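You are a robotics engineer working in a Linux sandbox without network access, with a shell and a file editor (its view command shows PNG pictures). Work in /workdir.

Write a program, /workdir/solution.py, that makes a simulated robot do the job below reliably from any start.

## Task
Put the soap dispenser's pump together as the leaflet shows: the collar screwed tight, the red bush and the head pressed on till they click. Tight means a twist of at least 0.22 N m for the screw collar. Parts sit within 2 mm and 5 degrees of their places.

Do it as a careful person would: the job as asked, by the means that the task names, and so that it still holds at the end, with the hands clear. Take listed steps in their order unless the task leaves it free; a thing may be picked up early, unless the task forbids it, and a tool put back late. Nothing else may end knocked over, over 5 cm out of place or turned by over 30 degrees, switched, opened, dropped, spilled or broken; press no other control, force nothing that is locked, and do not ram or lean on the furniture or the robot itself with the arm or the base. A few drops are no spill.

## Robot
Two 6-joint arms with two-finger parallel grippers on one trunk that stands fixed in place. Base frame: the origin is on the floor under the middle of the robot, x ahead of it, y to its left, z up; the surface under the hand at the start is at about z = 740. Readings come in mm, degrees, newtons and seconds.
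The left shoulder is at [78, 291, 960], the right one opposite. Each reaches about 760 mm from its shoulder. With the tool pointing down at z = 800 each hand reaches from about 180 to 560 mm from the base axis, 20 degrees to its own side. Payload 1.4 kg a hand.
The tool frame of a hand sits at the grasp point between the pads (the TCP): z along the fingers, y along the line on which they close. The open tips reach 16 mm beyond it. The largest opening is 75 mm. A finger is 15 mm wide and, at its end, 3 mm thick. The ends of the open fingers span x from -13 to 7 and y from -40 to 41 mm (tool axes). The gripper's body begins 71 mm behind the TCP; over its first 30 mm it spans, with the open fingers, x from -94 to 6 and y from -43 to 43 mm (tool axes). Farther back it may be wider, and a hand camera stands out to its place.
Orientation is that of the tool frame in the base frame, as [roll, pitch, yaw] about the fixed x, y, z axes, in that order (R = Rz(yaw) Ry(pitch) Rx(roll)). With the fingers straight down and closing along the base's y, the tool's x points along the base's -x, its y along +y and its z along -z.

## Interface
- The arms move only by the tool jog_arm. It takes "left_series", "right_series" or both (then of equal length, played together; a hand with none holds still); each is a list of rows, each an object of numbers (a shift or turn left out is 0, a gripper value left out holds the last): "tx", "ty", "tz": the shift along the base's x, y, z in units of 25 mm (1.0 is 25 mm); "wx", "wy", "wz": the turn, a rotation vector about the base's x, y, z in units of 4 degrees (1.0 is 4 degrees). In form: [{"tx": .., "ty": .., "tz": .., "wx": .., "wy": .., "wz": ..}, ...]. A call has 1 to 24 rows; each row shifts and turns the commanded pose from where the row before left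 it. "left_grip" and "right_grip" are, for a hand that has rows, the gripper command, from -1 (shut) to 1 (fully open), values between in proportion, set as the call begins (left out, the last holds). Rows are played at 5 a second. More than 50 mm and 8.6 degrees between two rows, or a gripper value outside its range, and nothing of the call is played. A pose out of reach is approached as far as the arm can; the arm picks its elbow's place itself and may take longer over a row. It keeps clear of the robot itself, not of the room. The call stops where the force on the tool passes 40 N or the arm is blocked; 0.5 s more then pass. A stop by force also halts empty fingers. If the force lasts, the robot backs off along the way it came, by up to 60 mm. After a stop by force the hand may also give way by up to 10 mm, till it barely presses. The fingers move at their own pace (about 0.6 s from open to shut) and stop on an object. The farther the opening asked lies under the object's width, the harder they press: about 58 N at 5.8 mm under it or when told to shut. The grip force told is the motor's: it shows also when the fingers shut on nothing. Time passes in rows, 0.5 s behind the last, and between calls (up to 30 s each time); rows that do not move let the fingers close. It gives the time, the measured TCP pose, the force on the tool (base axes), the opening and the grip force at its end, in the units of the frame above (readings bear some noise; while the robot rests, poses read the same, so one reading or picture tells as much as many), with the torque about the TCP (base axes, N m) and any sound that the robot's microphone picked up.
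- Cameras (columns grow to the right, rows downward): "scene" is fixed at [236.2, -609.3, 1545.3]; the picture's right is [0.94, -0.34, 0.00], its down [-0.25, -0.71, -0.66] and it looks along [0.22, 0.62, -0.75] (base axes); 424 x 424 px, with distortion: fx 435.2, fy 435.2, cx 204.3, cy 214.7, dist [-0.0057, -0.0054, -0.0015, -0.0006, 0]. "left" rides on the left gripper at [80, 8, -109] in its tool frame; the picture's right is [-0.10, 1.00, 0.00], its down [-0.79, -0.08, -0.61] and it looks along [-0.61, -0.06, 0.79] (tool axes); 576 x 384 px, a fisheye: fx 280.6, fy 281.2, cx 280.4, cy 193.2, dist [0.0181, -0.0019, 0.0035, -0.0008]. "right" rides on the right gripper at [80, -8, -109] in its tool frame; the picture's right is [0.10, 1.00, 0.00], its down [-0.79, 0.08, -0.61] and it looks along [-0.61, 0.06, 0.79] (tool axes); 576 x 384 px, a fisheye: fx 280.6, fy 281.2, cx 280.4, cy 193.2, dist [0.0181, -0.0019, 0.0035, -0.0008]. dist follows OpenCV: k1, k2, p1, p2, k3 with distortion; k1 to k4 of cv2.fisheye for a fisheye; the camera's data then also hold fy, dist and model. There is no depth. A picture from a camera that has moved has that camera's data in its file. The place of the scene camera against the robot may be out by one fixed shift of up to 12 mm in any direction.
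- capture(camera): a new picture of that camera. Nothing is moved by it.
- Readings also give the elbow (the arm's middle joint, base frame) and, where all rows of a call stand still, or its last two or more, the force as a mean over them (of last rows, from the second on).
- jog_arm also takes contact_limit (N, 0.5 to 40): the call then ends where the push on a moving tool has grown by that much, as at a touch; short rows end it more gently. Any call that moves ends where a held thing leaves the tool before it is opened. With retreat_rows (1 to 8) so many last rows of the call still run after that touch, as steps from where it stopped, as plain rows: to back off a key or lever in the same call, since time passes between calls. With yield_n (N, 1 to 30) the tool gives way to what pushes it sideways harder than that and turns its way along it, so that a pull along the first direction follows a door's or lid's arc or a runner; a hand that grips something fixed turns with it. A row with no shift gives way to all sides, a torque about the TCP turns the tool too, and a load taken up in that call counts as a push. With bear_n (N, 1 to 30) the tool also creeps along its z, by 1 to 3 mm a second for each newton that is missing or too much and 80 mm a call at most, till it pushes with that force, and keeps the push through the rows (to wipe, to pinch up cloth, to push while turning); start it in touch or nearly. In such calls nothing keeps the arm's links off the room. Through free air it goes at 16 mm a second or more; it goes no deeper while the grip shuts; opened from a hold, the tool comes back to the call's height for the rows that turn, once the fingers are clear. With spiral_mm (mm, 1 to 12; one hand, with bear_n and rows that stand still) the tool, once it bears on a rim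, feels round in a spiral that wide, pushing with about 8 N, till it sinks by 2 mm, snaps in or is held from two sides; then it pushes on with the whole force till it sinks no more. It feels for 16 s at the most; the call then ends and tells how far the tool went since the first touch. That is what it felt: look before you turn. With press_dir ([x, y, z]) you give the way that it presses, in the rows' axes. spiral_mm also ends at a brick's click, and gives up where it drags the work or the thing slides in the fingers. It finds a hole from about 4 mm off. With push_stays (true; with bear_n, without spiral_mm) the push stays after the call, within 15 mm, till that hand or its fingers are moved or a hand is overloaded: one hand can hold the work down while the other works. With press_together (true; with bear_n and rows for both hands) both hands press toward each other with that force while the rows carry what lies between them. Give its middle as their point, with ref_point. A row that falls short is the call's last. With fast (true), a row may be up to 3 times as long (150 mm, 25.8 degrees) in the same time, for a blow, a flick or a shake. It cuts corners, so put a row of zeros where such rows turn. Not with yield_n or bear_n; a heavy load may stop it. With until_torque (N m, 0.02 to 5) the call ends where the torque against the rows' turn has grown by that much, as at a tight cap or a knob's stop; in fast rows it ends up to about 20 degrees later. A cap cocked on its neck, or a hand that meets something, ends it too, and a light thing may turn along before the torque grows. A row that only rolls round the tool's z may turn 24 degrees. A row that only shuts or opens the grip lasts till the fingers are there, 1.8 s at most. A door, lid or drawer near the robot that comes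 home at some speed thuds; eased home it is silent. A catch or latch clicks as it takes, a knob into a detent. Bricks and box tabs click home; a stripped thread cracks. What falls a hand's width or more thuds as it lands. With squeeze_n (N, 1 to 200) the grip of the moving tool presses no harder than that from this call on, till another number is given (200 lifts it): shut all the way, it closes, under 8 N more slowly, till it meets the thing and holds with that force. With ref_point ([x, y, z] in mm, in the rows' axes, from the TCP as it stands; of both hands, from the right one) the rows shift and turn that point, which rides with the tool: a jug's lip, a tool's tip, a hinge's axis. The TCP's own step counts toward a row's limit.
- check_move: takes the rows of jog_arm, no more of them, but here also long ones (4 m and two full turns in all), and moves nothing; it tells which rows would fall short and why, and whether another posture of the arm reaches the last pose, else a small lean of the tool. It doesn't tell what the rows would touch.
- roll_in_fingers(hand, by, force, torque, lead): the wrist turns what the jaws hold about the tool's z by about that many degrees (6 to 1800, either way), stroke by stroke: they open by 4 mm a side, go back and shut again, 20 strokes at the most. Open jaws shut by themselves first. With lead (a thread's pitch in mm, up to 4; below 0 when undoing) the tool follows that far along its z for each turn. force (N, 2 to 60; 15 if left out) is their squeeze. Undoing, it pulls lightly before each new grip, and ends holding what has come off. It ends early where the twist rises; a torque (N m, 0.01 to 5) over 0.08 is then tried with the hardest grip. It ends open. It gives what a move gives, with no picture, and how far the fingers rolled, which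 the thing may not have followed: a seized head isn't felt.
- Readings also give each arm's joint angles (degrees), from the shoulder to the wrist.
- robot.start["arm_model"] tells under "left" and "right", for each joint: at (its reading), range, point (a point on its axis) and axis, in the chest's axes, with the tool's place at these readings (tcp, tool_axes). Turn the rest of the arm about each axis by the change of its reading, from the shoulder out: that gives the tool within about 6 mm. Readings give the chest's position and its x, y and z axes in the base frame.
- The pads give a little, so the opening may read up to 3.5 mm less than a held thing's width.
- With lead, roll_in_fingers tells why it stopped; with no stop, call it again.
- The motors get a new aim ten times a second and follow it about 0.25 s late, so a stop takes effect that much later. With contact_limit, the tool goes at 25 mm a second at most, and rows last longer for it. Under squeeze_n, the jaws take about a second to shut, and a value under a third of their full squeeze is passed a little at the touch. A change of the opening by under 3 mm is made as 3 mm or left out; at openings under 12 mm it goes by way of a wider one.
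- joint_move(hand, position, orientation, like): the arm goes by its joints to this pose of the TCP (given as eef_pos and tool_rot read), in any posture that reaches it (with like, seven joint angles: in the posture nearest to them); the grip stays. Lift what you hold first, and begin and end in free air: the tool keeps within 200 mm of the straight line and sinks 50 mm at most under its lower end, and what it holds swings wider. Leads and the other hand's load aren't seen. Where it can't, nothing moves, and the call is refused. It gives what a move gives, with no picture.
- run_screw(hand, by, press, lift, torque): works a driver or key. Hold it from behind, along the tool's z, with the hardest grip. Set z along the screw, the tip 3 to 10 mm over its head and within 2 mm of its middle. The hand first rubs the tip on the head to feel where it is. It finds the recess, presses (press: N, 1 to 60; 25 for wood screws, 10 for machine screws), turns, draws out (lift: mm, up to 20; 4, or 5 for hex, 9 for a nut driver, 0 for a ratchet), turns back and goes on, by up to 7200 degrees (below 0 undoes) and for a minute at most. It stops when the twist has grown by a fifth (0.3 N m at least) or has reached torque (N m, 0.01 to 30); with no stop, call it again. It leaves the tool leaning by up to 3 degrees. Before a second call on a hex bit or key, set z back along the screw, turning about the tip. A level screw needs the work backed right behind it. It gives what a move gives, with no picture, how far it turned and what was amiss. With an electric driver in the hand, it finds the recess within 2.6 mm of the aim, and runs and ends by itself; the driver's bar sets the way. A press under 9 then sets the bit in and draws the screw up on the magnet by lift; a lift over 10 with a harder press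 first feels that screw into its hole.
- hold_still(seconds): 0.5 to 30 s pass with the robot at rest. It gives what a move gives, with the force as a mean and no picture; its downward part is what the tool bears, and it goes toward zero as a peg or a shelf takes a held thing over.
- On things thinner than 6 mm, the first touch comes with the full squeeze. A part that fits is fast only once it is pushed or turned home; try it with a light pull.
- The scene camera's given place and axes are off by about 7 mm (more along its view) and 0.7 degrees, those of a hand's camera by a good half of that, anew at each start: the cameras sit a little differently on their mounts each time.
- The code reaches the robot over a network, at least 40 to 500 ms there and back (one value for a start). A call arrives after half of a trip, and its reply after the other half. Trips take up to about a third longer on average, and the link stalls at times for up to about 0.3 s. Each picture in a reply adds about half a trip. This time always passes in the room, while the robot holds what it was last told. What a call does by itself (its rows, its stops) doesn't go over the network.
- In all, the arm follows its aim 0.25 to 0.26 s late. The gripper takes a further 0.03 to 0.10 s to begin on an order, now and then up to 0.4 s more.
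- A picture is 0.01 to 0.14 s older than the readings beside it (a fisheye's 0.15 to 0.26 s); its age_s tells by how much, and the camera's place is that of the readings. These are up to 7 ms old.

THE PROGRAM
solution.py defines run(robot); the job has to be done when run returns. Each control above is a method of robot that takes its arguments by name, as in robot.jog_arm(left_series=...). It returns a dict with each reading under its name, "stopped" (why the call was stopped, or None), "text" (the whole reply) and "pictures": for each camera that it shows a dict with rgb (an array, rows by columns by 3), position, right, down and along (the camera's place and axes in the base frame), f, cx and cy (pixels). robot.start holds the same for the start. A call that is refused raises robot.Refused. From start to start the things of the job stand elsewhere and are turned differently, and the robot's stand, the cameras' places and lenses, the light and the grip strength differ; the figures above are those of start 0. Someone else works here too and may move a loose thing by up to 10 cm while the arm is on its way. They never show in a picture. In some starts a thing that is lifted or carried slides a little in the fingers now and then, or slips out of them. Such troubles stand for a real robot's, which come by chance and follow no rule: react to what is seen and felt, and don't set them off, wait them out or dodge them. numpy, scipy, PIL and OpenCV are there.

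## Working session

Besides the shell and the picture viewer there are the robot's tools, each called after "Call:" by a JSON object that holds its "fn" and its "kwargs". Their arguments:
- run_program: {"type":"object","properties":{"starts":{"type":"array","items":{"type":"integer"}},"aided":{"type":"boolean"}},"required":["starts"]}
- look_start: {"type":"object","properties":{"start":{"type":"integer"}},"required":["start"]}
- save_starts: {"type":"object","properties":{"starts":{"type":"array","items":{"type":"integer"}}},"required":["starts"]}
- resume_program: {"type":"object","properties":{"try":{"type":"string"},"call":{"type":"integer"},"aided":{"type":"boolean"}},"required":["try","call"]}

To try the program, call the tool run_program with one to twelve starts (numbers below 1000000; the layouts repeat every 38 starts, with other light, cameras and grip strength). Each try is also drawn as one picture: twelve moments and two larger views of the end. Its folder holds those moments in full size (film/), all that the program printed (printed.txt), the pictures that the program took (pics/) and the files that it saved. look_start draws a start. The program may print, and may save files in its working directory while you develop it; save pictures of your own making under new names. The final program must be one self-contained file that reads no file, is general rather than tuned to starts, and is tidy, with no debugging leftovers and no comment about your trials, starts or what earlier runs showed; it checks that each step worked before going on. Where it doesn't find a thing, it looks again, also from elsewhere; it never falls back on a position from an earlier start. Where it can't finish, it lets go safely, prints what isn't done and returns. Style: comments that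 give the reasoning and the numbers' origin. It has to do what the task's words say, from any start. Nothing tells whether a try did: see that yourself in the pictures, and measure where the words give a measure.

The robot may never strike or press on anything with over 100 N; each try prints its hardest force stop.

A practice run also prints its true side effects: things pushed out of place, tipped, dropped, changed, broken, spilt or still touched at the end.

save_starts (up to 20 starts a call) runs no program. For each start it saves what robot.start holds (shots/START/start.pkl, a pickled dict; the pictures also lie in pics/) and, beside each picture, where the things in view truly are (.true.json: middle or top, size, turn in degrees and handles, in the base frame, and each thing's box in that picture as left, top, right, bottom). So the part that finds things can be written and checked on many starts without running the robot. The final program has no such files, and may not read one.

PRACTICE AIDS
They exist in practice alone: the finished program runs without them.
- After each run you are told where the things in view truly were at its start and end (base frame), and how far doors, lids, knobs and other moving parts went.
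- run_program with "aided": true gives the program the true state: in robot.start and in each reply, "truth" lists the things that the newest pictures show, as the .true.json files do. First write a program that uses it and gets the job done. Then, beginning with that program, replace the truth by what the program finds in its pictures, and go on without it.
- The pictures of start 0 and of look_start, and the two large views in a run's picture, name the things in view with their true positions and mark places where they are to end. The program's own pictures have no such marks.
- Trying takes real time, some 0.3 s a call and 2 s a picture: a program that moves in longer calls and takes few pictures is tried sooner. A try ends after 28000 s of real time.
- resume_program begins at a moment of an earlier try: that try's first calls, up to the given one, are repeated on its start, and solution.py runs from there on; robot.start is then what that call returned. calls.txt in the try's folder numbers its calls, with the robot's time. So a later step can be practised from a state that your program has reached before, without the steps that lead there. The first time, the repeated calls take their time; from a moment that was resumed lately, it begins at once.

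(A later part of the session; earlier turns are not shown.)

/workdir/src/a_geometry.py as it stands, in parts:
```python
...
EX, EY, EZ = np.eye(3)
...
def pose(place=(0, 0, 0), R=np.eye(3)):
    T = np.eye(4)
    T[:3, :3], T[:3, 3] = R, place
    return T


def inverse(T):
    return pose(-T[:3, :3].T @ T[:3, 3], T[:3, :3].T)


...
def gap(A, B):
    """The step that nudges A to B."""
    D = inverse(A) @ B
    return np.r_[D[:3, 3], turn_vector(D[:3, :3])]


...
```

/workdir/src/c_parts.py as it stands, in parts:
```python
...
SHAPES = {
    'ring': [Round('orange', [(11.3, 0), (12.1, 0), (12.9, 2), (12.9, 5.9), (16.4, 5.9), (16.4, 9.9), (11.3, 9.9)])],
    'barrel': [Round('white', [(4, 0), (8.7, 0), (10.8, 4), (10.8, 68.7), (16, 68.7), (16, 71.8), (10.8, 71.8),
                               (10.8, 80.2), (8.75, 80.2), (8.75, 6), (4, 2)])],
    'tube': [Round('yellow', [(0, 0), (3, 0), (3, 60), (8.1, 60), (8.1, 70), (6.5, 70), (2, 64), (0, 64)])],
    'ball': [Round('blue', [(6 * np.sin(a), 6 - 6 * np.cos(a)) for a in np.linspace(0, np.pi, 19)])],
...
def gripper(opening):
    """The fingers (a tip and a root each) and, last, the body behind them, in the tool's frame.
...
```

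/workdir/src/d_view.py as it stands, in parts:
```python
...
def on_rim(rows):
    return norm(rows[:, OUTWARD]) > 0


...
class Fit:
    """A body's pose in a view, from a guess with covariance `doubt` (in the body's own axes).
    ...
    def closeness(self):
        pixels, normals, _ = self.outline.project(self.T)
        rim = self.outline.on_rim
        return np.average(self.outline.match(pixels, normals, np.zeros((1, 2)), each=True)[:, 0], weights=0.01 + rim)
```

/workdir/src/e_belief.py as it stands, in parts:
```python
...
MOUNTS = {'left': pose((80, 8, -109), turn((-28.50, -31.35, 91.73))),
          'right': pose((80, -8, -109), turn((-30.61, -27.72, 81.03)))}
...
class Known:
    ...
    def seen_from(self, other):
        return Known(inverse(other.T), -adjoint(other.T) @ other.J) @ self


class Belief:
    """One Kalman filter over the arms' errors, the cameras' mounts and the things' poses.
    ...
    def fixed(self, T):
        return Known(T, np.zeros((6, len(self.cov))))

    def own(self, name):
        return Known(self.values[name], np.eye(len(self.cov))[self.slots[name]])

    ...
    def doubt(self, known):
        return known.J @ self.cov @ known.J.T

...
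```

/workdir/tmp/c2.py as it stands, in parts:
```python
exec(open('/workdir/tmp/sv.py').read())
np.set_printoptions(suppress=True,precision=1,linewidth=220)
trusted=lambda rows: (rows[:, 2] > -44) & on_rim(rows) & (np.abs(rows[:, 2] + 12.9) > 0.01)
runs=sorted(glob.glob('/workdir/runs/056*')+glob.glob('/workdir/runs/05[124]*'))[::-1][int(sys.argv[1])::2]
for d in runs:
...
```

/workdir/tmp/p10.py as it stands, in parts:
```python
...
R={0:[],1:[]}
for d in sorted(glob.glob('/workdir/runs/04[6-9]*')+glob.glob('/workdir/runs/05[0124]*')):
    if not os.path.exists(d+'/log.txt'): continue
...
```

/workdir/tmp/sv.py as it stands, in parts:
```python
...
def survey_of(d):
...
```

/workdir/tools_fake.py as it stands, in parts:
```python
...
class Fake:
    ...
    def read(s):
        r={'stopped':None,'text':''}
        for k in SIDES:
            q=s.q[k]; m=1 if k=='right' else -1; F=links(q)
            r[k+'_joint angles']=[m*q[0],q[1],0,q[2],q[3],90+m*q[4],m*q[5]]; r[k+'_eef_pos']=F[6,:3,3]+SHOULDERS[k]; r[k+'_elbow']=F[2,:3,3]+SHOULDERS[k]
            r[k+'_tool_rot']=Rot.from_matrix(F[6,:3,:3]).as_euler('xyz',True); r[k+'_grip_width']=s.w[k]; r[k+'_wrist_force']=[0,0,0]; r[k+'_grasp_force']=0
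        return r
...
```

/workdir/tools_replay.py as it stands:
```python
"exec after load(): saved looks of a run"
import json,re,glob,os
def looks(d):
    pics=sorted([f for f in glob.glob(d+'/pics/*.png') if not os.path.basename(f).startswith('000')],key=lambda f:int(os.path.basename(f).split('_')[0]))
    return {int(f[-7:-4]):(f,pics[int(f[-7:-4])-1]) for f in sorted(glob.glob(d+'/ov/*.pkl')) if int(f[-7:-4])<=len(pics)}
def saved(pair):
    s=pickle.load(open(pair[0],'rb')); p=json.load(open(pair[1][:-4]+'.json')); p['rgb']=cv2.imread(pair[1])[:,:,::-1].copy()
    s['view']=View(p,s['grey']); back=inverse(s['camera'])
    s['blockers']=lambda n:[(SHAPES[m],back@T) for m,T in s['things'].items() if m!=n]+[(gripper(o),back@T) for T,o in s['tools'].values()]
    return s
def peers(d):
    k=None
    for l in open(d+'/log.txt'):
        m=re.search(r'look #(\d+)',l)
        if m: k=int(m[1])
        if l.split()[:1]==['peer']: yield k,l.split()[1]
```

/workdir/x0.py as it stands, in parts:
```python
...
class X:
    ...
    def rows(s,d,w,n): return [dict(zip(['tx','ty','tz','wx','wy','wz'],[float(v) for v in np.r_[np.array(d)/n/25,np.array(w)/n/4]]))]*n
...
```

```bash
cd /workdir && cat > tmp/c3.py <<'EOF'
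exec(open('/workdir/tmp/sv.py').read())
np.set_printoptions(suppress=True,precision=1,linewidth=220)
trusted=lambda rows: (rows[:, 2] > -44) & on_rim(rows) & (np.abs(rows[:, 2] + 12.9) > 0.01)
runs=sorted(glob.glob('/workdir/runs/056*')+glob.glob('/workdir/runs/05[0124]*'))[::-1][int(sys.argv[1])::2]
for d in runs:
    b,arms,views,truth=survey_of(d)
    for a in arms:
        out=[]; t0=time.time()
        for v in [v for v in views if v.arm is a][::2]:
            bb=Belief(SHAPES); seen=bb.fixed(np.eye(4)).seen_from(bb.own(a.side+' mount'))
            fs=[Fit(v,gripper(75.0),pose(z*EZ)@seen.T,bb.doubt(seen)*0.5,trusted=trusted) for z in (-10,-5,0,5,10)]
            f=max(fs,key=lambda f:f.share+f.closeness() if f.count else 0)
            g=gap(MOUNTS[a.side],inverse(f.T))
            out.append('%.2f/%.2f:%4.1f(%d)'%(f.share,f.closeness(),g[2],sum(x.share>0.85 for x in fs)))
        print(d[-12:].replace('_start',':').ljust(8)[-8:],a.side[0],gap(MOUNTS[a.side],b.values[a.side+' mount'])[:3],' '.join(out),'%.1f'%(time.time()-t0))
EOF
export OMP_NUM_THREADS=1; (python3 tmp/c3.py 0 > tmp/c3_0.txt &  python3 tmp/c3.py 1 > tmp/c3_1.txt; wait); cat tmp/c3_0.txt tmp/c3_1.txt | sort | cut -c1-120
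```

```text
/050:12  l [ 0.9 -2.4 -2.5] 1.00/0.78:-2.3(5) 1.00/0.76:-2.5(4) 1.00/0.77:-2.3(5) 0.5
/050:12  r [-0.8  3.8  4. ] 1.00/0.73: 4.1(3) 1.00/0.73: 4.1(3) 1.00/0.67: 4.2(3) 0.7
/050:13  l [-3.3  0.1  1.8] 1.00/0.74: 2.3(4) 0.99/0.70: 2.2(3) 1.00/0.71: 2.0(3) 0.8
/050:13  r [-0.8  3.4  7.5] 1.00/0.77: 8.0(3) 0.99/0.75: 8.0(3) 0.99/0.75: 8.0(2) 0.6
/050:15  l [-1.4 -2.1 -1.5] 0.98/0.79:-1.6(4) 1.00/0.75:-1.6(3) 1.00/0.76:-1.6(4) 0.5
/050:15  r [ 0.7 -2.2  5.5] 0.99/0.74: 5.3(3) 0.99/0.73: 5.3(3) 1.00/0.70: 5.4(3) 0.5
/050:17  l [1.5 1.8 3.1] 1.00/0.73: 3.1(4) 1.00/0.77: 3.1(4) 1.00/0.74: 3.3(4) 0.4
/050:17  r [ 2.1 -3.4  3. ] 0.99/0.74: 3.0(3) 1.00/0.75: 3.0(3) 1.00/0.77: 3.1(3) 0.4
/050:18  l [-1.  -2.6  0.3] 1.00/0.78: 0.1(4) 1.00/0.78: 0.2(3) 1.00/0.77: 0.1(4) 0.4
/050:18  r [ 0.9  2.7 -2.6] 1.00/0.79:-2.9(4) 0.99/0.75:-2.7(4) 0.98/0.77:-2.9(4) 0.4
/050:20  l [ 2.3  4.2 -1.5] 1.00/0.79:-1.6(4) 1.00/0.77:-1.6(4) 1.00/0.73:-1.6(3) 0.4
/050:20  r [-0.4  0.2  1.5] 1.00/0.73: 1.4(4) 0.98/0.71: 1.3(4) 0.98/0.74: 1.4(4) 0.4
/050:23  l [ 0.4  4.2 -2.7] 0.99/0.74:-2.6(3) 1.00/0.72:-3.0(3) 1.00/0.74:-2.7(4) 0.4
/050:23  r [-1.1 -3.1  2.5] 1.00/0.71: 2.3(3) 0.99/0.70: 2.4(3) 1.00/0.72: 2.4(3) 0.4
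/051:12  l [ 0.8 -2.3 -2.4] 1.00/0.78:-2.3(5) 1.00/0.75:-2.4(4) 1.00/0.77:-2.4(4) 0.6
/051:12  r [-0.6  3.9  4. ] 1.00/0.72: 4.1(3) 0.99/0.72: 4.1(3) 1.00/0.67: 4.2(3) 0.6
/051:24  l [-5.9 -0.   0.2] 1.00/0.75: 0.5(5) 1.00/0.74: 0.3(4) 0.99/0.74: 0.1(4) 0.4
/051:24  r [ 1.8  1.2 -0.1] 0.99/0.74:-0.1(5) 1.00/0.73:-0.1(4) 0.99/0.73:-0.2(3) 0.4
/051:26  l [ 1.6 -1.5 -3.7] 1.00/0.78:-3.8(3) 0.99/0.76:-3.7(4) 1.00/0.78:-3.8(3) 0.5
/051:26  r [ 2.8 -4.  -3.6] 1.00/0.78:-3.6(4) 0.99/0.74:-3.6(4) 0.98/0.71:-3.6(4) 0.5
/051:27  l [2.5 2.1 4.8] 0.99/0.77: 4.7(3) 0.99/0.72: 4.5(3) 0.99/0.75: 4.7(3) 0.4
/051:27  r [3.7 0.7 0.2] 1.00/0.77: 0.2(4) 1.00/0.74: 0.1(3) 1.00/0.79: 0.1(4) 0.4
/051:28  l [-0.6 -0.3  4.9] 1.00/0.78: 4.8(3) 1.00/0.78: 4.7(3) 1.00/0.78: 4.7(3) 0.4
/051:28  r [0.8 3.3 5.6] 1.00/0.77:10.5(2) 1.00/0.79:10.5(2) 1.00/0.79:10.3(2) 0.4
/051:29  l [ 0.8 -2.3 -4.7] 1.00/0.81:-4.6(4) 0.98/0.75:-4.3(4) 1.00/0.78:-4.4(4) 0.4
/051:29  r [3.8 6.1 6.5] 1.00/0.74:11.2(2) 1.00/0.76:11.2(2) 0.98/0.70:11.2(2) 0.4
/051:30  l [ 2.1 -3.7 -1.7] 0.99/0.75:-1.6(3) 1.00/0.75:-1.5(3) 1.00/0.75:-1.7(3) 0.4
/051:30  r [ 5.3 -0.2  9.2] 1.00/0.77: 9.3(2) 1.00/0.77: 9.3(2) 1.00/0.80: 9.3(2) 0.4
/051:31  l [-2.6  2.2 -6.4] 1.00/0.77:-6.5(3) 0.98/0.73:-6.3(3) 0.99/0.69:-6.1(3) 0.4
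/051:31  r [ 1.  -0.6 -2.5] 0.98/0.73:-2.4(5) 1.00/0.75:-2.4(5) 1.00/0.77:-2.5(4) 0.4
052:108  l [-2.3  0.3 -3. ] 1.00/0.77:-3.2(4) 1.00/0.73:-3.2(4) 0.99/0.78:-3.2(4) 0.4
052:108  r [5.7 2.9 6.1] 1.00/0.74: 5.9(3) 0.98/0.64: 5.9(3) 0.99/0.75: 6.1(2) 0.4
052:109  l [-4.   1.7 -6.9] 1.00/0.74:-6.6(3) 0.97/0.68:-6.8(3) 0.99/0.70:-6.8(3) 0.4
052:109  r [ 2.5  1.  -5.5] 1.00/0.76:-5.2(4) 0.99/0.72:-5.1(4) 0.98/0.72:-5.2(3) 0.4
052:110  l [-4.2 -1.8  9.9] 1.00/0.77: 9.9(2) 1.00/0.72: 9.9(2) 1.00/0.75: 9.9(2) 0.4
052:110  r [ 0.2 -0.2  6.6] 1.00/0.80: 6.6(3) 1.00/0.75: 6.7(3) 0.98/0.71: 6.5(3) 0.4
052:111  l [-4.3 -1.2  5.9] 1.00/0.80: 5.9(3) 1.00/0.76: 5.9(3) 1.00/0.76: 5.9(3) 0.4
052:111  r [ 2.4 -2.1  7.8] 1.00/0.77: 7.8(3) 1.00/0.76: 7.8(3) 0.99/0.71: 7.8(2) 0.4
052:112  l [ 0.1 -0.8 -0.5] 0.99/0.78:-0.5(4) 1.00/0.73:-0.4(3) 1.00/0.73:-0.4(3) 0.4
052:112  r [ 0.  -2.   7.2] 1.00/0.80: 7.2(3) 0.99/0.68: 7.1(3) 1.00/0.77: 7.1(3) 0.4
052:113  l [-0.9  1.3 10.1] 1.00/0.80:10.4(2) 0.99/0.73:10.5(2) 0.99/0.72:10.4(2) 0.4
052:113  r [2.8 1.6 3.8] 1.00/0.73: 3.9(4) 0.99/0.69: 3.9(4) 1.00/0.73: 3.9(3) 0.4
052:130  l [-0.8 -2.5 -2.8] 1.00/0.80:-2.9(4) 1.00/0.73:-2.9(4) 1.00/0.75:-3.0(4) 0.4
052:130  r [2.8 1.  3.4] 1.00/0.78: 3.2(3) 0.98/0.67: 3.2(3) 0.99/0.73: 3.4(3) 0.4
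052:131  l [-6.5 -6.5  3.5] 1.00/0.79: 3.3(3) 1.00/0.78: 3.3(2) 1.00/0.79: 3.3(2) 0.6
052:131  r [-1.1  1.9 -4.7] 1.00/0.72:-4.9(4) 0.99/0.78:-5.0(4) 1.00/0.76:-5.0(4) 0.4
054:200  l [-1.9  2.8  2.3] 0.99/0.75: 2.4(4) 1.00/0.77: 2.4(4) 1.00/0.76: 2.3(3) 0.4
054:200  r [3.3 1.9 5.5] 1.00/0.78: 5.6(3) 1.00/0.76: 5.6(3) 0.99/0.75: 5.6(3) 0.4
054:201  l [ 0.  -2.3  5.1] 1.00/0.78: 5.0(3) 1.00/0.74: 5.2(3) 0.99/0.74: 5.2(3) 0.5
054:201  r [-2.   1.1 -6.7] 1.00/0.73:-6.7(3) 1.00/0.73:-6.9(3) 1.00/0.70:-6.8(3) 0.4
054:202  l [-2.4 -0.3  5.5] 1.00/0.81: 5.6(3) 1.00/0.77: 5.5(3) 1.00/0.78: 5.5(3) 0.4
054:202  r [ 0.7 -0.3 -0.4] 1.00/0.72:-0.4(4) 1.00/0.69:-0.4(3) 0.99/0.66:-0.3(3) 0.4
054:203  l [-0.7 -3.1  0.1] 1.00/0.76: 0.4(4) 1.00/0.74: 0.4(4) 0.98/0.73: 0.3(4) 0.4
054:203  r [ 3.   0.1 -2. ] 0.99/0.78:-1.8(4) 0.99/0.74:-1.8(4) 1.00/0.75:-1.8(3) 0.4
054:204  l [2.3 3.8 7.6] 0.99/0.79: 7.7(2) 1.00/0.74: 7.6(2) 1.00/0.78: 7.7(2) 0.4
054:204  r [-1.6  0.1 -3. ] 0.98/0.81:-2.9(4) 0.99/0.73:-3.0(3) 1.00/0.80:-3.0(3) 0.4
054:205  l [-4.9 -1.  -3.3] 1.00/0.78:-3.2(2) 1.00/0.73:-3.3(4) 0.99/0.73:-3.7(4) 0.5
054:205  r [-2.3 -3.1  4.5] 1.00/0.76: 4.5(3) 0.99/0.73: 4.4(3) 0.99/0.69: 4.5(3) 0.4
054:206  l [-3.6 -3.5  3.5] 1.00/0.75: 3.4(4) 1.00/0.70: 3.3(3) 0.99/0.72: 3.3(3) 0.4
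054:206  r [ 0.2 -0.2  1.5] 1.00/0.78: 1.3(4) 0.99/0.68: 1.4(4) 0.98/0.71: 1.2(3) 0.4
054:207  l [-2.5 -2.9  5.6] 0.99/0.75: 5.7(3) 1.00/0.75: 5.8(3) 1.00/0.75: 5.8(3) 0.7
054:207  r [ 0.6 -2.3 -4. ] 1.00/0.74:-3.6(4) 1.00/0.77:-3.7(4) 1.00/0.75:-3.9(4) 0.6
056:204  l [-0.9  3.6 -0.6] 1.00/0.80: 7.7(2) 0.99/0.75: 7.8(2) 1.00/0.77: 7.8(2) 0.4
056:204  r [-1.6  0.1 -3. ] 0.98/0.82:-2.9(4) 0.99/0.71:-3.0(3) 0.98/0.79:-3.2(3) 0.4
s/050:9  l [-0.8 -1.7 -0.7] 1.00/0.77:-0.5(3) 0.98/0.74:-0.4(3) 0.99/0.70:-0.5(4) 0.7
s/050:9  r [-0.3  4.3  0.1] 0.99/0.74: 0.4(4) 0.99/0.72: 0.2(4) 0.99/0.76: 0.3(4) 0.6
```

```bash
cd /workdir && grep -n "learn_mount" src/*.py && cat src/j_hands.py
```

```text
src/h_eyes.py:19:def learn_mount(arm, view):
src/i_find.py:327:                learn_mount(arm, views[-1])
src/m_job.py:14:        learn_mount(arm, views[-1])


# ======================================================================================
# Taking a thing up, passing it from hand to hand, and setting it down.
# ======================================================================================

# How a thing is held to be put in: the height on it that the fingertips come down to, its width
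# there, and the squeeze in N.  The rubber ring would go oval, so it is taken by its wall.
HOLDS = {'bottle': (127, 32, 40), 'ring': (6.3, 7, 12), 'barrel': (65, 31.5, 12),
         'tube': (64.5, 16, 12), 'ball': (2, 12, 8), 'spring': (22, 17, 12),
         'piston': (52, 9, 20), 'bush': (7.5, 21, 30), 'collar': (8, 41, 20), 'head': (13, 32, 30)}
WALL = 12.5         # from the ring's axis to the middle of the fingers
ACROSS = (3, 33)    # height and width for taking the ring from outside, which only serves to shift it
# What lies on its side or upside down is first taken from its foot, so that the top stays free for
# the other hand: the heights that the fingertips may come up to, and the width there.
SPARES = {'bottle': [(75, 60)], 'ring': [(5.2, 25.8)], 'barrel': [(45, 21.6), (20, 21.6)], 'tube': [(45, 6)],
          'spring': [(17, 17)], 'piston': [(36, 9)], 'bush': [(10, 21), (5, 16)], 'collar': [(10, 41)],
          'head': [(10, 16)], 'ball': []}
HOVER = 35.0
PITCHES = np.arange(-63, 64, 3)     # of a hand that sets a thing down
STEEPEST = 56       # the most that the fingers may lean from a part's axis while it is put in

Grip = collections.namedtuple('Grip', 'cost arm T width opening')


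class Hemmed(Trouble):
    def __init__(self, name):
        super().__init__('no hand can get at the ' + name)
        self.name = name


def hand_on(floor, heading, pitch, aside=0):
    """The tool's pose, in a part's frame, with the lowest corner of the fingertips at `floor`.
    The corner is set off from the part's axis so that the axis crosses the pads."""
    R = hand_turn(heading, pitch)
    corner, sign = ((7, 0, 15.1), -1) if pitch >= 0 else ((-6, 0, 15.1), 1)
    off = sign * np.interp(abs(pitch), (0, 45, 90), (6, 0, -4))
    return pose(turn(heading * EZ) @ (off, aside, floor) - R @ corner, R)


def by_wall(name, width):
    return name == 'ring' and width < 10


def grips_on(name, floor, width, pitches, heading):
    """Tool poses all round a part, and a cost for how far each one's pitch is from the handiest."""
    options = np.array([(heading + h, pitch, aside) for h in range(0, 360, 15) for pitch in pitches
                        for aside in ((WALL, -WALL) if by_wall(name, width) else (0,))])
    return np.array([hand_on(floor, *option) for option in options]), np.abs(np.abs(options[:, 1] - 5) - 10) / 15


def backed(T, distance):
    """Tool poses drawn back along the fingers."""
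    return T @ pose(-distance * EZ)


def hand_balls(side, opening, T):
    balls = arm_balls(side, opening)[6]
    return np.einsum('nij,mj->nmi', T[:, :3, :3], balls[:, :3]) + T[:, None, :3, 3], balls[:, 3]


def openings_for(name, grips, width):
    """Openings to come in with, widest first, each with the grips in which the fingers then pass the
    part's own flanges and spout, and close on nothing else."""
    def passes(opening, back):
        return ball_clearance(*hand_balls('left', opening, backed(grips, back)), [(SHAPES[name], np.eye(4))]) > 0.2

    closes = by_wall(name, width) or passes(width + 3, 0)
    return [(width + play, closes & np.all([passes(width + play, back) for back in (0, 6, 14)], 0)) for play in (14, 8, 4.5)]


def strain(q):
    """A cost that grows as the wrist leaves its middle and the joints near their ends."""
    margin = np.minimum(q - RANGES[:, 0], RANGES[:, 1] - q).min(-1)
    return np.nan_to_num(np.abs(q[..., 4]) / 20 + np.abs(q[..., 5]) / 60 + np.maximum(12 - margin, 0) / 3, nan=np.inf)


def rise_for(name):
    """How far a thing must rise to come free: the tube's stem is 60 mm deep in its holder."""
    return {'tube': 72, 'bottle': 45}.get(name, HOVER)


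def delivery(arm, name, grips):
    """The strain of holding a part over the bottle in each of the grips, turned as suits the arm best.
    The bottle's top is so high that a hand with its fingers straight down may not get there."""
    if name == 'bottle':
        return np.zeros(len(grips))
    tools = np.array([pose(arm.belief.at('bottle')[:3, 3], turn(h * EZ)) for h in range(0, 360, 15)])[:, None] @ grips
    return np.max([strain(arm.motors_for(shifted(tools, up * EZ))) for up in (SEATS[name].free, SEATS[name].above + 5)], 0).min(0)


def rate_grips(arms, name, grips, costs, width, deliver=False):
    """Those of the grips with which a hand can get at a thing and lift it, best first."""
    T, rated = arms[0].belief.at(name), []
    openings = openings_for(name, grips, width)
    for arm in arms:
        stages = [backed(T @ grips, back) for back in (0, 6, 18, HOVER)] + [shifted(T @ grips, up * EZ) for up in (15, rise_for(name))]
        q = np.array([arm.motors_for(stage) for stage in stages])
        cost = costs + strain(q).max(0) + norm(T[:2, 3] - SHOULDERS[arm.side][:2]) / 200
        cost += 0.5 * delivery(arm, name, grips) if deliver else 0
        # The camera should see the thing on the way in, and a grip that has just failed is shunned.
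        eyes = (stages[1] @ MOUNTS[arm.side])[:, :3, 3]
        cost += 3 * hidden(eyes, carry(T, middle_of(name)), standing(arm.belief, [name]))
        for span, facing in arm.missed:
            cost += 2 * (span == width) + 5 * (angle(stages[0][:, :3, 0], facing) < 30)
        for k, (opening, passes) in enumerate(openings):
            some = np.flatnonzero(passes & np.isfinite(cost))
            room = np.array([clearance(arm, stage[some], opening, [name], mind_other=False) for stage in q])
            tight = np.maximum(6 - room[1:].min(0), 0) + 2 * np.maximum(1.5 - room[0], 0)
            rated += [Grip(cost[i] + 1.5 * k + more, arm, grips[i], width, opening)
                      for i, more, least in zip(some, tight, room.min(0)) if least > 0.3]
    return sorted(rated, key=lambda grip: grip.cost)


def tilts_by_pitch(axis):
    """How far a thing, with its axis given in the tool's frame, leans at each of the PITCHES."""
    return angle(np.array([hand_turn(0, pitch) @ axis for pitch in PITCHES]), EZ)


def choose_grip(arms, name):
    """A grip in which the thing can be put in; or else one from which the other hand can take it;
    or else one in which it can be set down in a better place, and as upright as may be."""
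    belief, (floor, width, _) = arms[0].belief, HOLDS[name]
    uphill = np.degrees(np.arctan2(*belief.at(name)[2, 1::-1]))
    direct = rate_grips(arms, name, *grips_on(name, floor, width, range(-35, STEEPEST, 10), uphill), width, True)
    if direct and direct[0].cost < 15:
        return direct[0]
    spares = []
    for top, span in SPARES[name]:
        grips, costs = grips_on(name, -top, span, range(-90, 91, 5 if name == 'ring' else 10), -uphill)
        spares += rate_grips(arms, name, pose(R=turn(180 * EX)) @ grips, 0 * costs, span)
    rated, tried = [(grip.cost, grip) for grip in direct[:1]], []
    for grip in sorted(spares, key=lambda grip: grip.cost):
        if len(tried) < 25 and len(rated) < 8 and all(angle(grip.T[:3, 2], T[:3, 2]) > 8 or arm is not grip.arm for arm, T in tried):
            tried.append((grip.arm, grip.T))
            rated += [(grip.cost + 5 + taken.cost, grip) for taken, _ in meetings(grip.arm, name, grip.T, grip.width)[:1]]
    if not rated:
        floor, width = ACROSS if name == 'ring' else (floor, width)
        others = rate_grips(arms, name, *grips_on(name, floor, width, range(-90, 91, 10), uphill), width)
        if name == 'head':
            # Its spout may lie across the way.  From the spout's end to its back it is 57 mm long.
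            grips = np.array([hand_on(12, 90 * way, pitch, -12.6 * way) for way in (1, -1) for pitch in range(-35, STEEPEST, 3)])
            others += rate_grips(arms, name, grips, np.zeros(len(grips)), 57)
        rated = [(grip.cost + tilts_by_pitch(grip.T[2, :3]).min() / 4, grip) for grip in others + spares]
    if not rated:
        raise Hemmed(name)
    return min(rated, key=lambda pair: pair[0])[1]


def clasp(name, grip):
    """The shut fingers leave a thing as it was, but for bringing it to their middle.  The ring's
    wall is pinched where it is soft, and the ring tips by up to 13 degrees."""
    arm, belief, soft = grip.arm, grip.arm.belief, by_wall(name, grip.width)
    held = inverse(arm.tool) @ belief.at(name)
    belief.attach(name, arm.side, finger_noise(held, *((1, 2, 1.5, 8, 4, 5) if soft else (0.3, 4, 0.3, 5, 1.5, 5))))
    arm.load, arm.width, arm.last_seen = name, grip.width, None
    arm.missed, arm.other.missed = [], []
    if not soft:
        middle = belief.own(name) @ pose(carry(inverse(held), 11 * EZ) * EZ)
        across, off = middle.T[1, :3], middle.T[1, 3] - inverse(grip.T)[1, 3]
        H = np.array([np.r_[across, 0, 0, 0] / 0.15, np.r_[0, 0, 0, np.cross(EZ, across)] / 1.0])
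        belief.learn(middle, H.T @ H, -H.T @ (off / 0.15, np.degrees(across[2]) / 1.0))


def grasp(name, grip):
    """Comes in along the fingers, looking on the way, and shuts them on the thing."""
    arm, belief = grip.arm, grip.arm.belief
    log('grasp', name, arm.side, 'cost %.1f' % grip.cost, 'opening', grip.opening, 'pitch %.0f' % angle(-grip.T[:3, 2], EZ))
    planned = belief.at(name)
    arm.missed.append((grip.width, (planned @ grip.T)[:3, 0]))
    arm.fingers(grip.opening)
    travel(arm, arm.motors_for(backed(planned @ grip.T, HOVER)))
    for back in (14, 0):
        found = look(arm, [name] + landmarks(belief, name))[name]
        if found is False or norm(gap(planned, belief.at(name))[:3]) > 12:
            raise Trouble('the %s is not where it was' % name)
        arm.line(backed(belief.at(name) @ grip.T, back))
    look(arm, [name])
    ok = arm.settle(belief.at(name) @ grip.T, 13 * EZ, across=1.0, along=0.7, tilt=2.5, axis=belief.at(name)[:3, 2])
    log('   at grip', ok, gap(arm.tool, belief.at(name) @ grip.T))
    arm.fingers(0, HOLDS[name][2])
    log('   shut', arm.opening, arm.reply[arm.side + '_grasp_force'])
    # The pads give, so the opening reads up to 3.5 mm less than the width; the ring gives far more.
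    if not (-20 if name == 'ring' and not by_wall(name, grip.width) else -4) < arm.opening - grip.width < 2.5:
        arm.fingers(grip.opening)
        raise Trouble('the fingers did not close on the ' + name)
    clasp(name, grip)


def sees_load(arm):
    return look(arm, [arm.load])[arm.load]


def take_hold(arms, name):
    """Shuts a hand on a thing.  Returns its arm."""
    grip = choose_grip(arms, name)
    arm = grip.arm
    make_way(arm, arm.motors_for(np.array([backed(arm.belief.at(name) @ grip.T, back) for back in (0, HOVER)])))
    grasp(name, grip)
    return arm


def pick(arms, name):
    arm = take_hold(arms, name)
    arm.line(shifted(arm.tool, rise_for(name) * EZ))
    return arm


def fingertips(arm):
    """The height on the load that the fingers come down to."""
    corners = [(x, y * (arm.opening / 2 + 1), 15.1) for x in (7, -6) for y in (1, -1)]
    return carry(inverse(arm.belief.values[arm.load]), corners)[:, 2].min()


def held_well(arm):
    """Whether the load can be put in as it is held."""
    floor, width, _ = HOLDS[arm.load]
    lean = angle(-arm.belief.values[arm.load][:3, 2], EZ)
    log('   in hand', arm.load, 'lean %.0f tips %.1f opening %.1f' % (lean, fingertips(arm), arm.opening), arm.belief.values[arm.load][:3, 3])
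    fits = arm.load == 'ball' or lean < STEEPEST + 6 and fingertips(arm) > max(floor - 5, 3.2) and arm.opening < width + 3
    return fits and np.isfinite(delivery(arm, arm.load, inverse(arm.belief.values[arm.load])[None])[0])


def meetings(giver, name, given, width):
    """Ways for the other hand to take a part that the giver holds with its tool at `given` in the
    part's frame: a list of (the taker's Grip, the giver's posture), empty if there is none."""
    taker, (floor, taken_width, _) = giver.other, HOLDS[name]
    # The ring would twist in either pinch as the other one shuts.
    if name == 'ring':
        return []
    grips, costs = grips_on(name, floor, taken_width, (0, 15, 30), np.degrees(np.arctan2(*given[1::-1, 1])))
    costs += 0.5 * delivery(taker, name, grips)

    def hand_gaps(own, other):
        centres, radii = hand_balls(taker.side, own[0], backed(grips, own[1]))
        theirs, sizes = hand_balls(giver.side, other[0], backed(given[None], other[1]))
        return ((cdist(centres.reshape(-1, 3), theirs[0]) - sizes).min(1).reshape(len(grips), -1) - radii).min(1)

    # How the two hands clear each other depends on the grips alone: as the taker comes in and
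    # shuts, and as the giver opens and leaves.
    shut = np.min([hand_gaps((taken_width, 0), other) for other in ((width, 0), (width + 7, 0), (width + 7, 15))], 0)
    options = []
    for k, (opening, passes) in enumerate(openings_for(name, grips, taken_width)):
        gaps = np.min([shut] + [hand_gaps((opening, back), (width, 0)) for back in (0, 12, HOVER)], 0)
        options += [Grip(costs[i] + k + 2 * max(5 - gaps[i], 0), taker, grips[i], taken_width, opening)
                    for i in np.flatnonzero(passes & (gaps > 1) & np.isfinite(costs))]
    options = sorted(options, key=lambda grip: grip.cost)[:16]
    if not options:
        return []

    # Where they meet is drawn by lot from the space in front of the robot, low places preferred.
    lot = np.random.default_rng(0)
    parts = np.tile(np.eye(4), (12000, 1, 1))
    parts[:, :3, :3] = Rotation.random(len(parts), lot).as_matrix()
    parts[:, :3, 3] = lot.uniform((300, -130, 850), (520, 130, 1020), (len(parts), 3))
    q = np.array([giver.motors_for(backed(parts @ given, back)) for back in (0, HOVER)])
    own = strain(q).max(0) + (parts[:, 2, 3] - 850) / 100
    some = np.argsort(own)[:min(800, np.isfinite(own).sum())]
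    theirs = np.array([[taker.motors_for(backed(parts[some] @ grip.T, back)) for grip in options] for back in (0, HOVER)])
    cost = own[some] + strain(theirs).max(0) + [[grip.cost] for grip in options]
    for k, i in zip(*np.unravel_index(np.argsort(cost, None)[:min(300, np.isfinite(cost).sum())], cost.shape)):
        grip, postures = options[k], q[:, some[i]]
        room = min(clearance(arm, stages, OPEN, [name], mind_other=False).min() for arm, stages in ((giver, postures), (taker, theirs[:, k, i])))
        if room > 20 and apart(taker, theirs[:, k, i], grip.opening, postures[:1], width).min() > 1:
            return [(grip._replace(cost=cost[k, i]), postures[0])]
    return []


def hand_over(giver):
    """Passes the load to the other hand, which takes it the right way round.  Returns whether
    there was a way to."""
    name, taker = giver.load, giver.other
    ways = meetings(giver, name, inverse(giver.belief.values[name]), giver.width)
    if not ways:
        return False
    grip, posture = ways[0]
    make_way(giver, posture[None])
    travel(giver, posture, 25)
    sees_load(giver)
    grasp(name, grip)
    giver.load = None
    giver.fingers(giver.width + 7)
    giver.line(backed(giver.tool, HOVER))
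    travel(giver, HOME[giver.side])
    return True


def upright_at(arm, R, point):
    """The tool's pose nearest to the rotation R that holds the load upright with its foot at a point."""
    held = arm.belief.values[arm.load]
    R = swing(R @ held[:3, 2], EZ) @ R
    return pose(point - R @ held[:3, 3], R)


def choose_heading(arm, point, rise, skip=()):
    """The hand's best rotation for holding its load upright at a point and `rise` above it."""
    first = upright_at(arm, arm.tool[:3, :3], point)[:3, :3]
    tools = np.array([upright_at(arm, turn(h * EZ) @ first, point) for h in range(0, 360, 6)])
    q = np.array([arm.motors_for(shifted(tools, up * EZ)) for up in (0, rise)])
    room = np.min([clearance(arm, stage, skip=skip, mind_other=False) for stage in q], 0)
    cost = np.where(room > 3, strain(q).max(0) + np.maximum(12 - room, 0) / 3, np.inf)
    if not np.isfinite(cost.min()):
        raise Trouble('the %s arm cannot bring the %s there' % (arm.side, arm.load))
    return tools[cost.argmin(), :3, :3]


def release(arm, frame, noise, rise=HOVER):
    arm.belief.attach(arm.load, frame, noise)
    play, arm.load = 7 if by_wall(arm.load, arm.width) else 9, None
    arm.relax()
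    arm.fingers(arm.width + play)
    # Fingers that are stopped on their way open would lift what they press on.
    if arm.opening < arm.width + play - 3:
        arm.fingers(arm.opening - 0.5)
    arm.line(shifted(arm.tool, rise * EZ))


def landing(arm, R, spot):
    """The tool's lowest pose with the rotation R and the load over a spot; and how far the load has
    to drop from there, if the hand's body would touch the table first."""
    name = arm.load
    T = pose(R=R) @ arm.belief.values[name]
    centres, radii = hand_balls(arm.side, arm.width + 9, pose(R=R)[None])
    load, hand = carry(T, lowest(name, T))[2], (centres[..., 2] - 1.5 * radii).min()
    return pose(np.r_[spot - carry(T, middle_of(name))[:2], TABLE - min(load, hand)], R), max(load - hand, 0)


def choose_landing(arm, spot):
    """The hand's rotation for setting its load down: so that it stands, or else lies flat.  The
    collar is so squat that it drops back onto its foot from 45 degrees, and the ring from 76."""
    name, axis = arm.load, arm.belief.values[arm.load][:3, 2]
    tilts, turns = tilts_by_pitch(axis), [hand_turn(0, pitch) for pitch in PITCHES]
    firsts = [landing(arm, swing(R @ axis, EZ) @ R if tilt < 8 else R, spot) for R, tilt in zip(turns, tilts)]
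    falls = {'ring': tilts / 4 + 60 * (tilts > 76), 'collar': np.minimum(tilts / 4, 13 + np.abs(tilts - 90)),
             'ball': 0}.get(name, np.minimum(tilts, 13 + np.abs(tilts - 90)))
    for k in np.argsort(falls + np.array([drop for _, drop in firsts]) + np.abs(PITCHES - 15) / 20):
        first = shifted(firsts[k][0], -np.r_[spot, 0])
        tools = np.array([pose(np.r_[spot, 0], turn(h * EZ)) @ first for h in range(0, 360, 10)])
        q = np.array([arm.motors_for(shifted(tools, up * EZ)) for up in (0, HOVER)])
        room = np.min([clearance(arm, stage, arm.width + 9, mind_other=False) for stage in q], 0)
        cost = np.where(room > 0.5, strain(q).max(0) + np.maximum(8 - room, 0) / 3, np.inf)
        if np.isfinite(cost.min()):
            log('   landing', PITCHES[k], 'tilt %.0f drop %.0f' % (tilts[k], firsts[k][1]))
            return tools[cost.argmin(), :3, :3]
    raise Trouble('the %s arm cannot set the %s down' % (arm.side, name))


def set_down(arm, spot):
    """Puts the load on the table and lets go."""
    belief, name = arm.belief, arm.load
    # The first picture over the spot may show that the load hangs otherwise than was thought.
    for _ in range(2):
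        R = choose_landing(arm, spot)
        above = arm.motors_for(shifted(landing(arm, R, spot)[0], HOVER * EZ))
        make_way(arm, above[None])
        travel(arm, above, 25)
        look(arm, [name] + landmarks(belief))
    goal = landing(arm, R, spot)[0]
    arm.line(shifted(goal, 6 * EZ))
    arm.settle(shifted(goal, 4 * EZ), belief.values[name][:3, 3], across=5, along=2, tilt=1.2)
    arm.line(shifted(goal, -4 * EZ), 3, free=False)
    log('   down', belief.at(name)[:3, 3], 'tilt %.0f' % angle(belief.at(name)[:3, 2], EZ), arm.force)
    release(arm, 'room', spread(3, 3, 2, 2, 2, 2))
```

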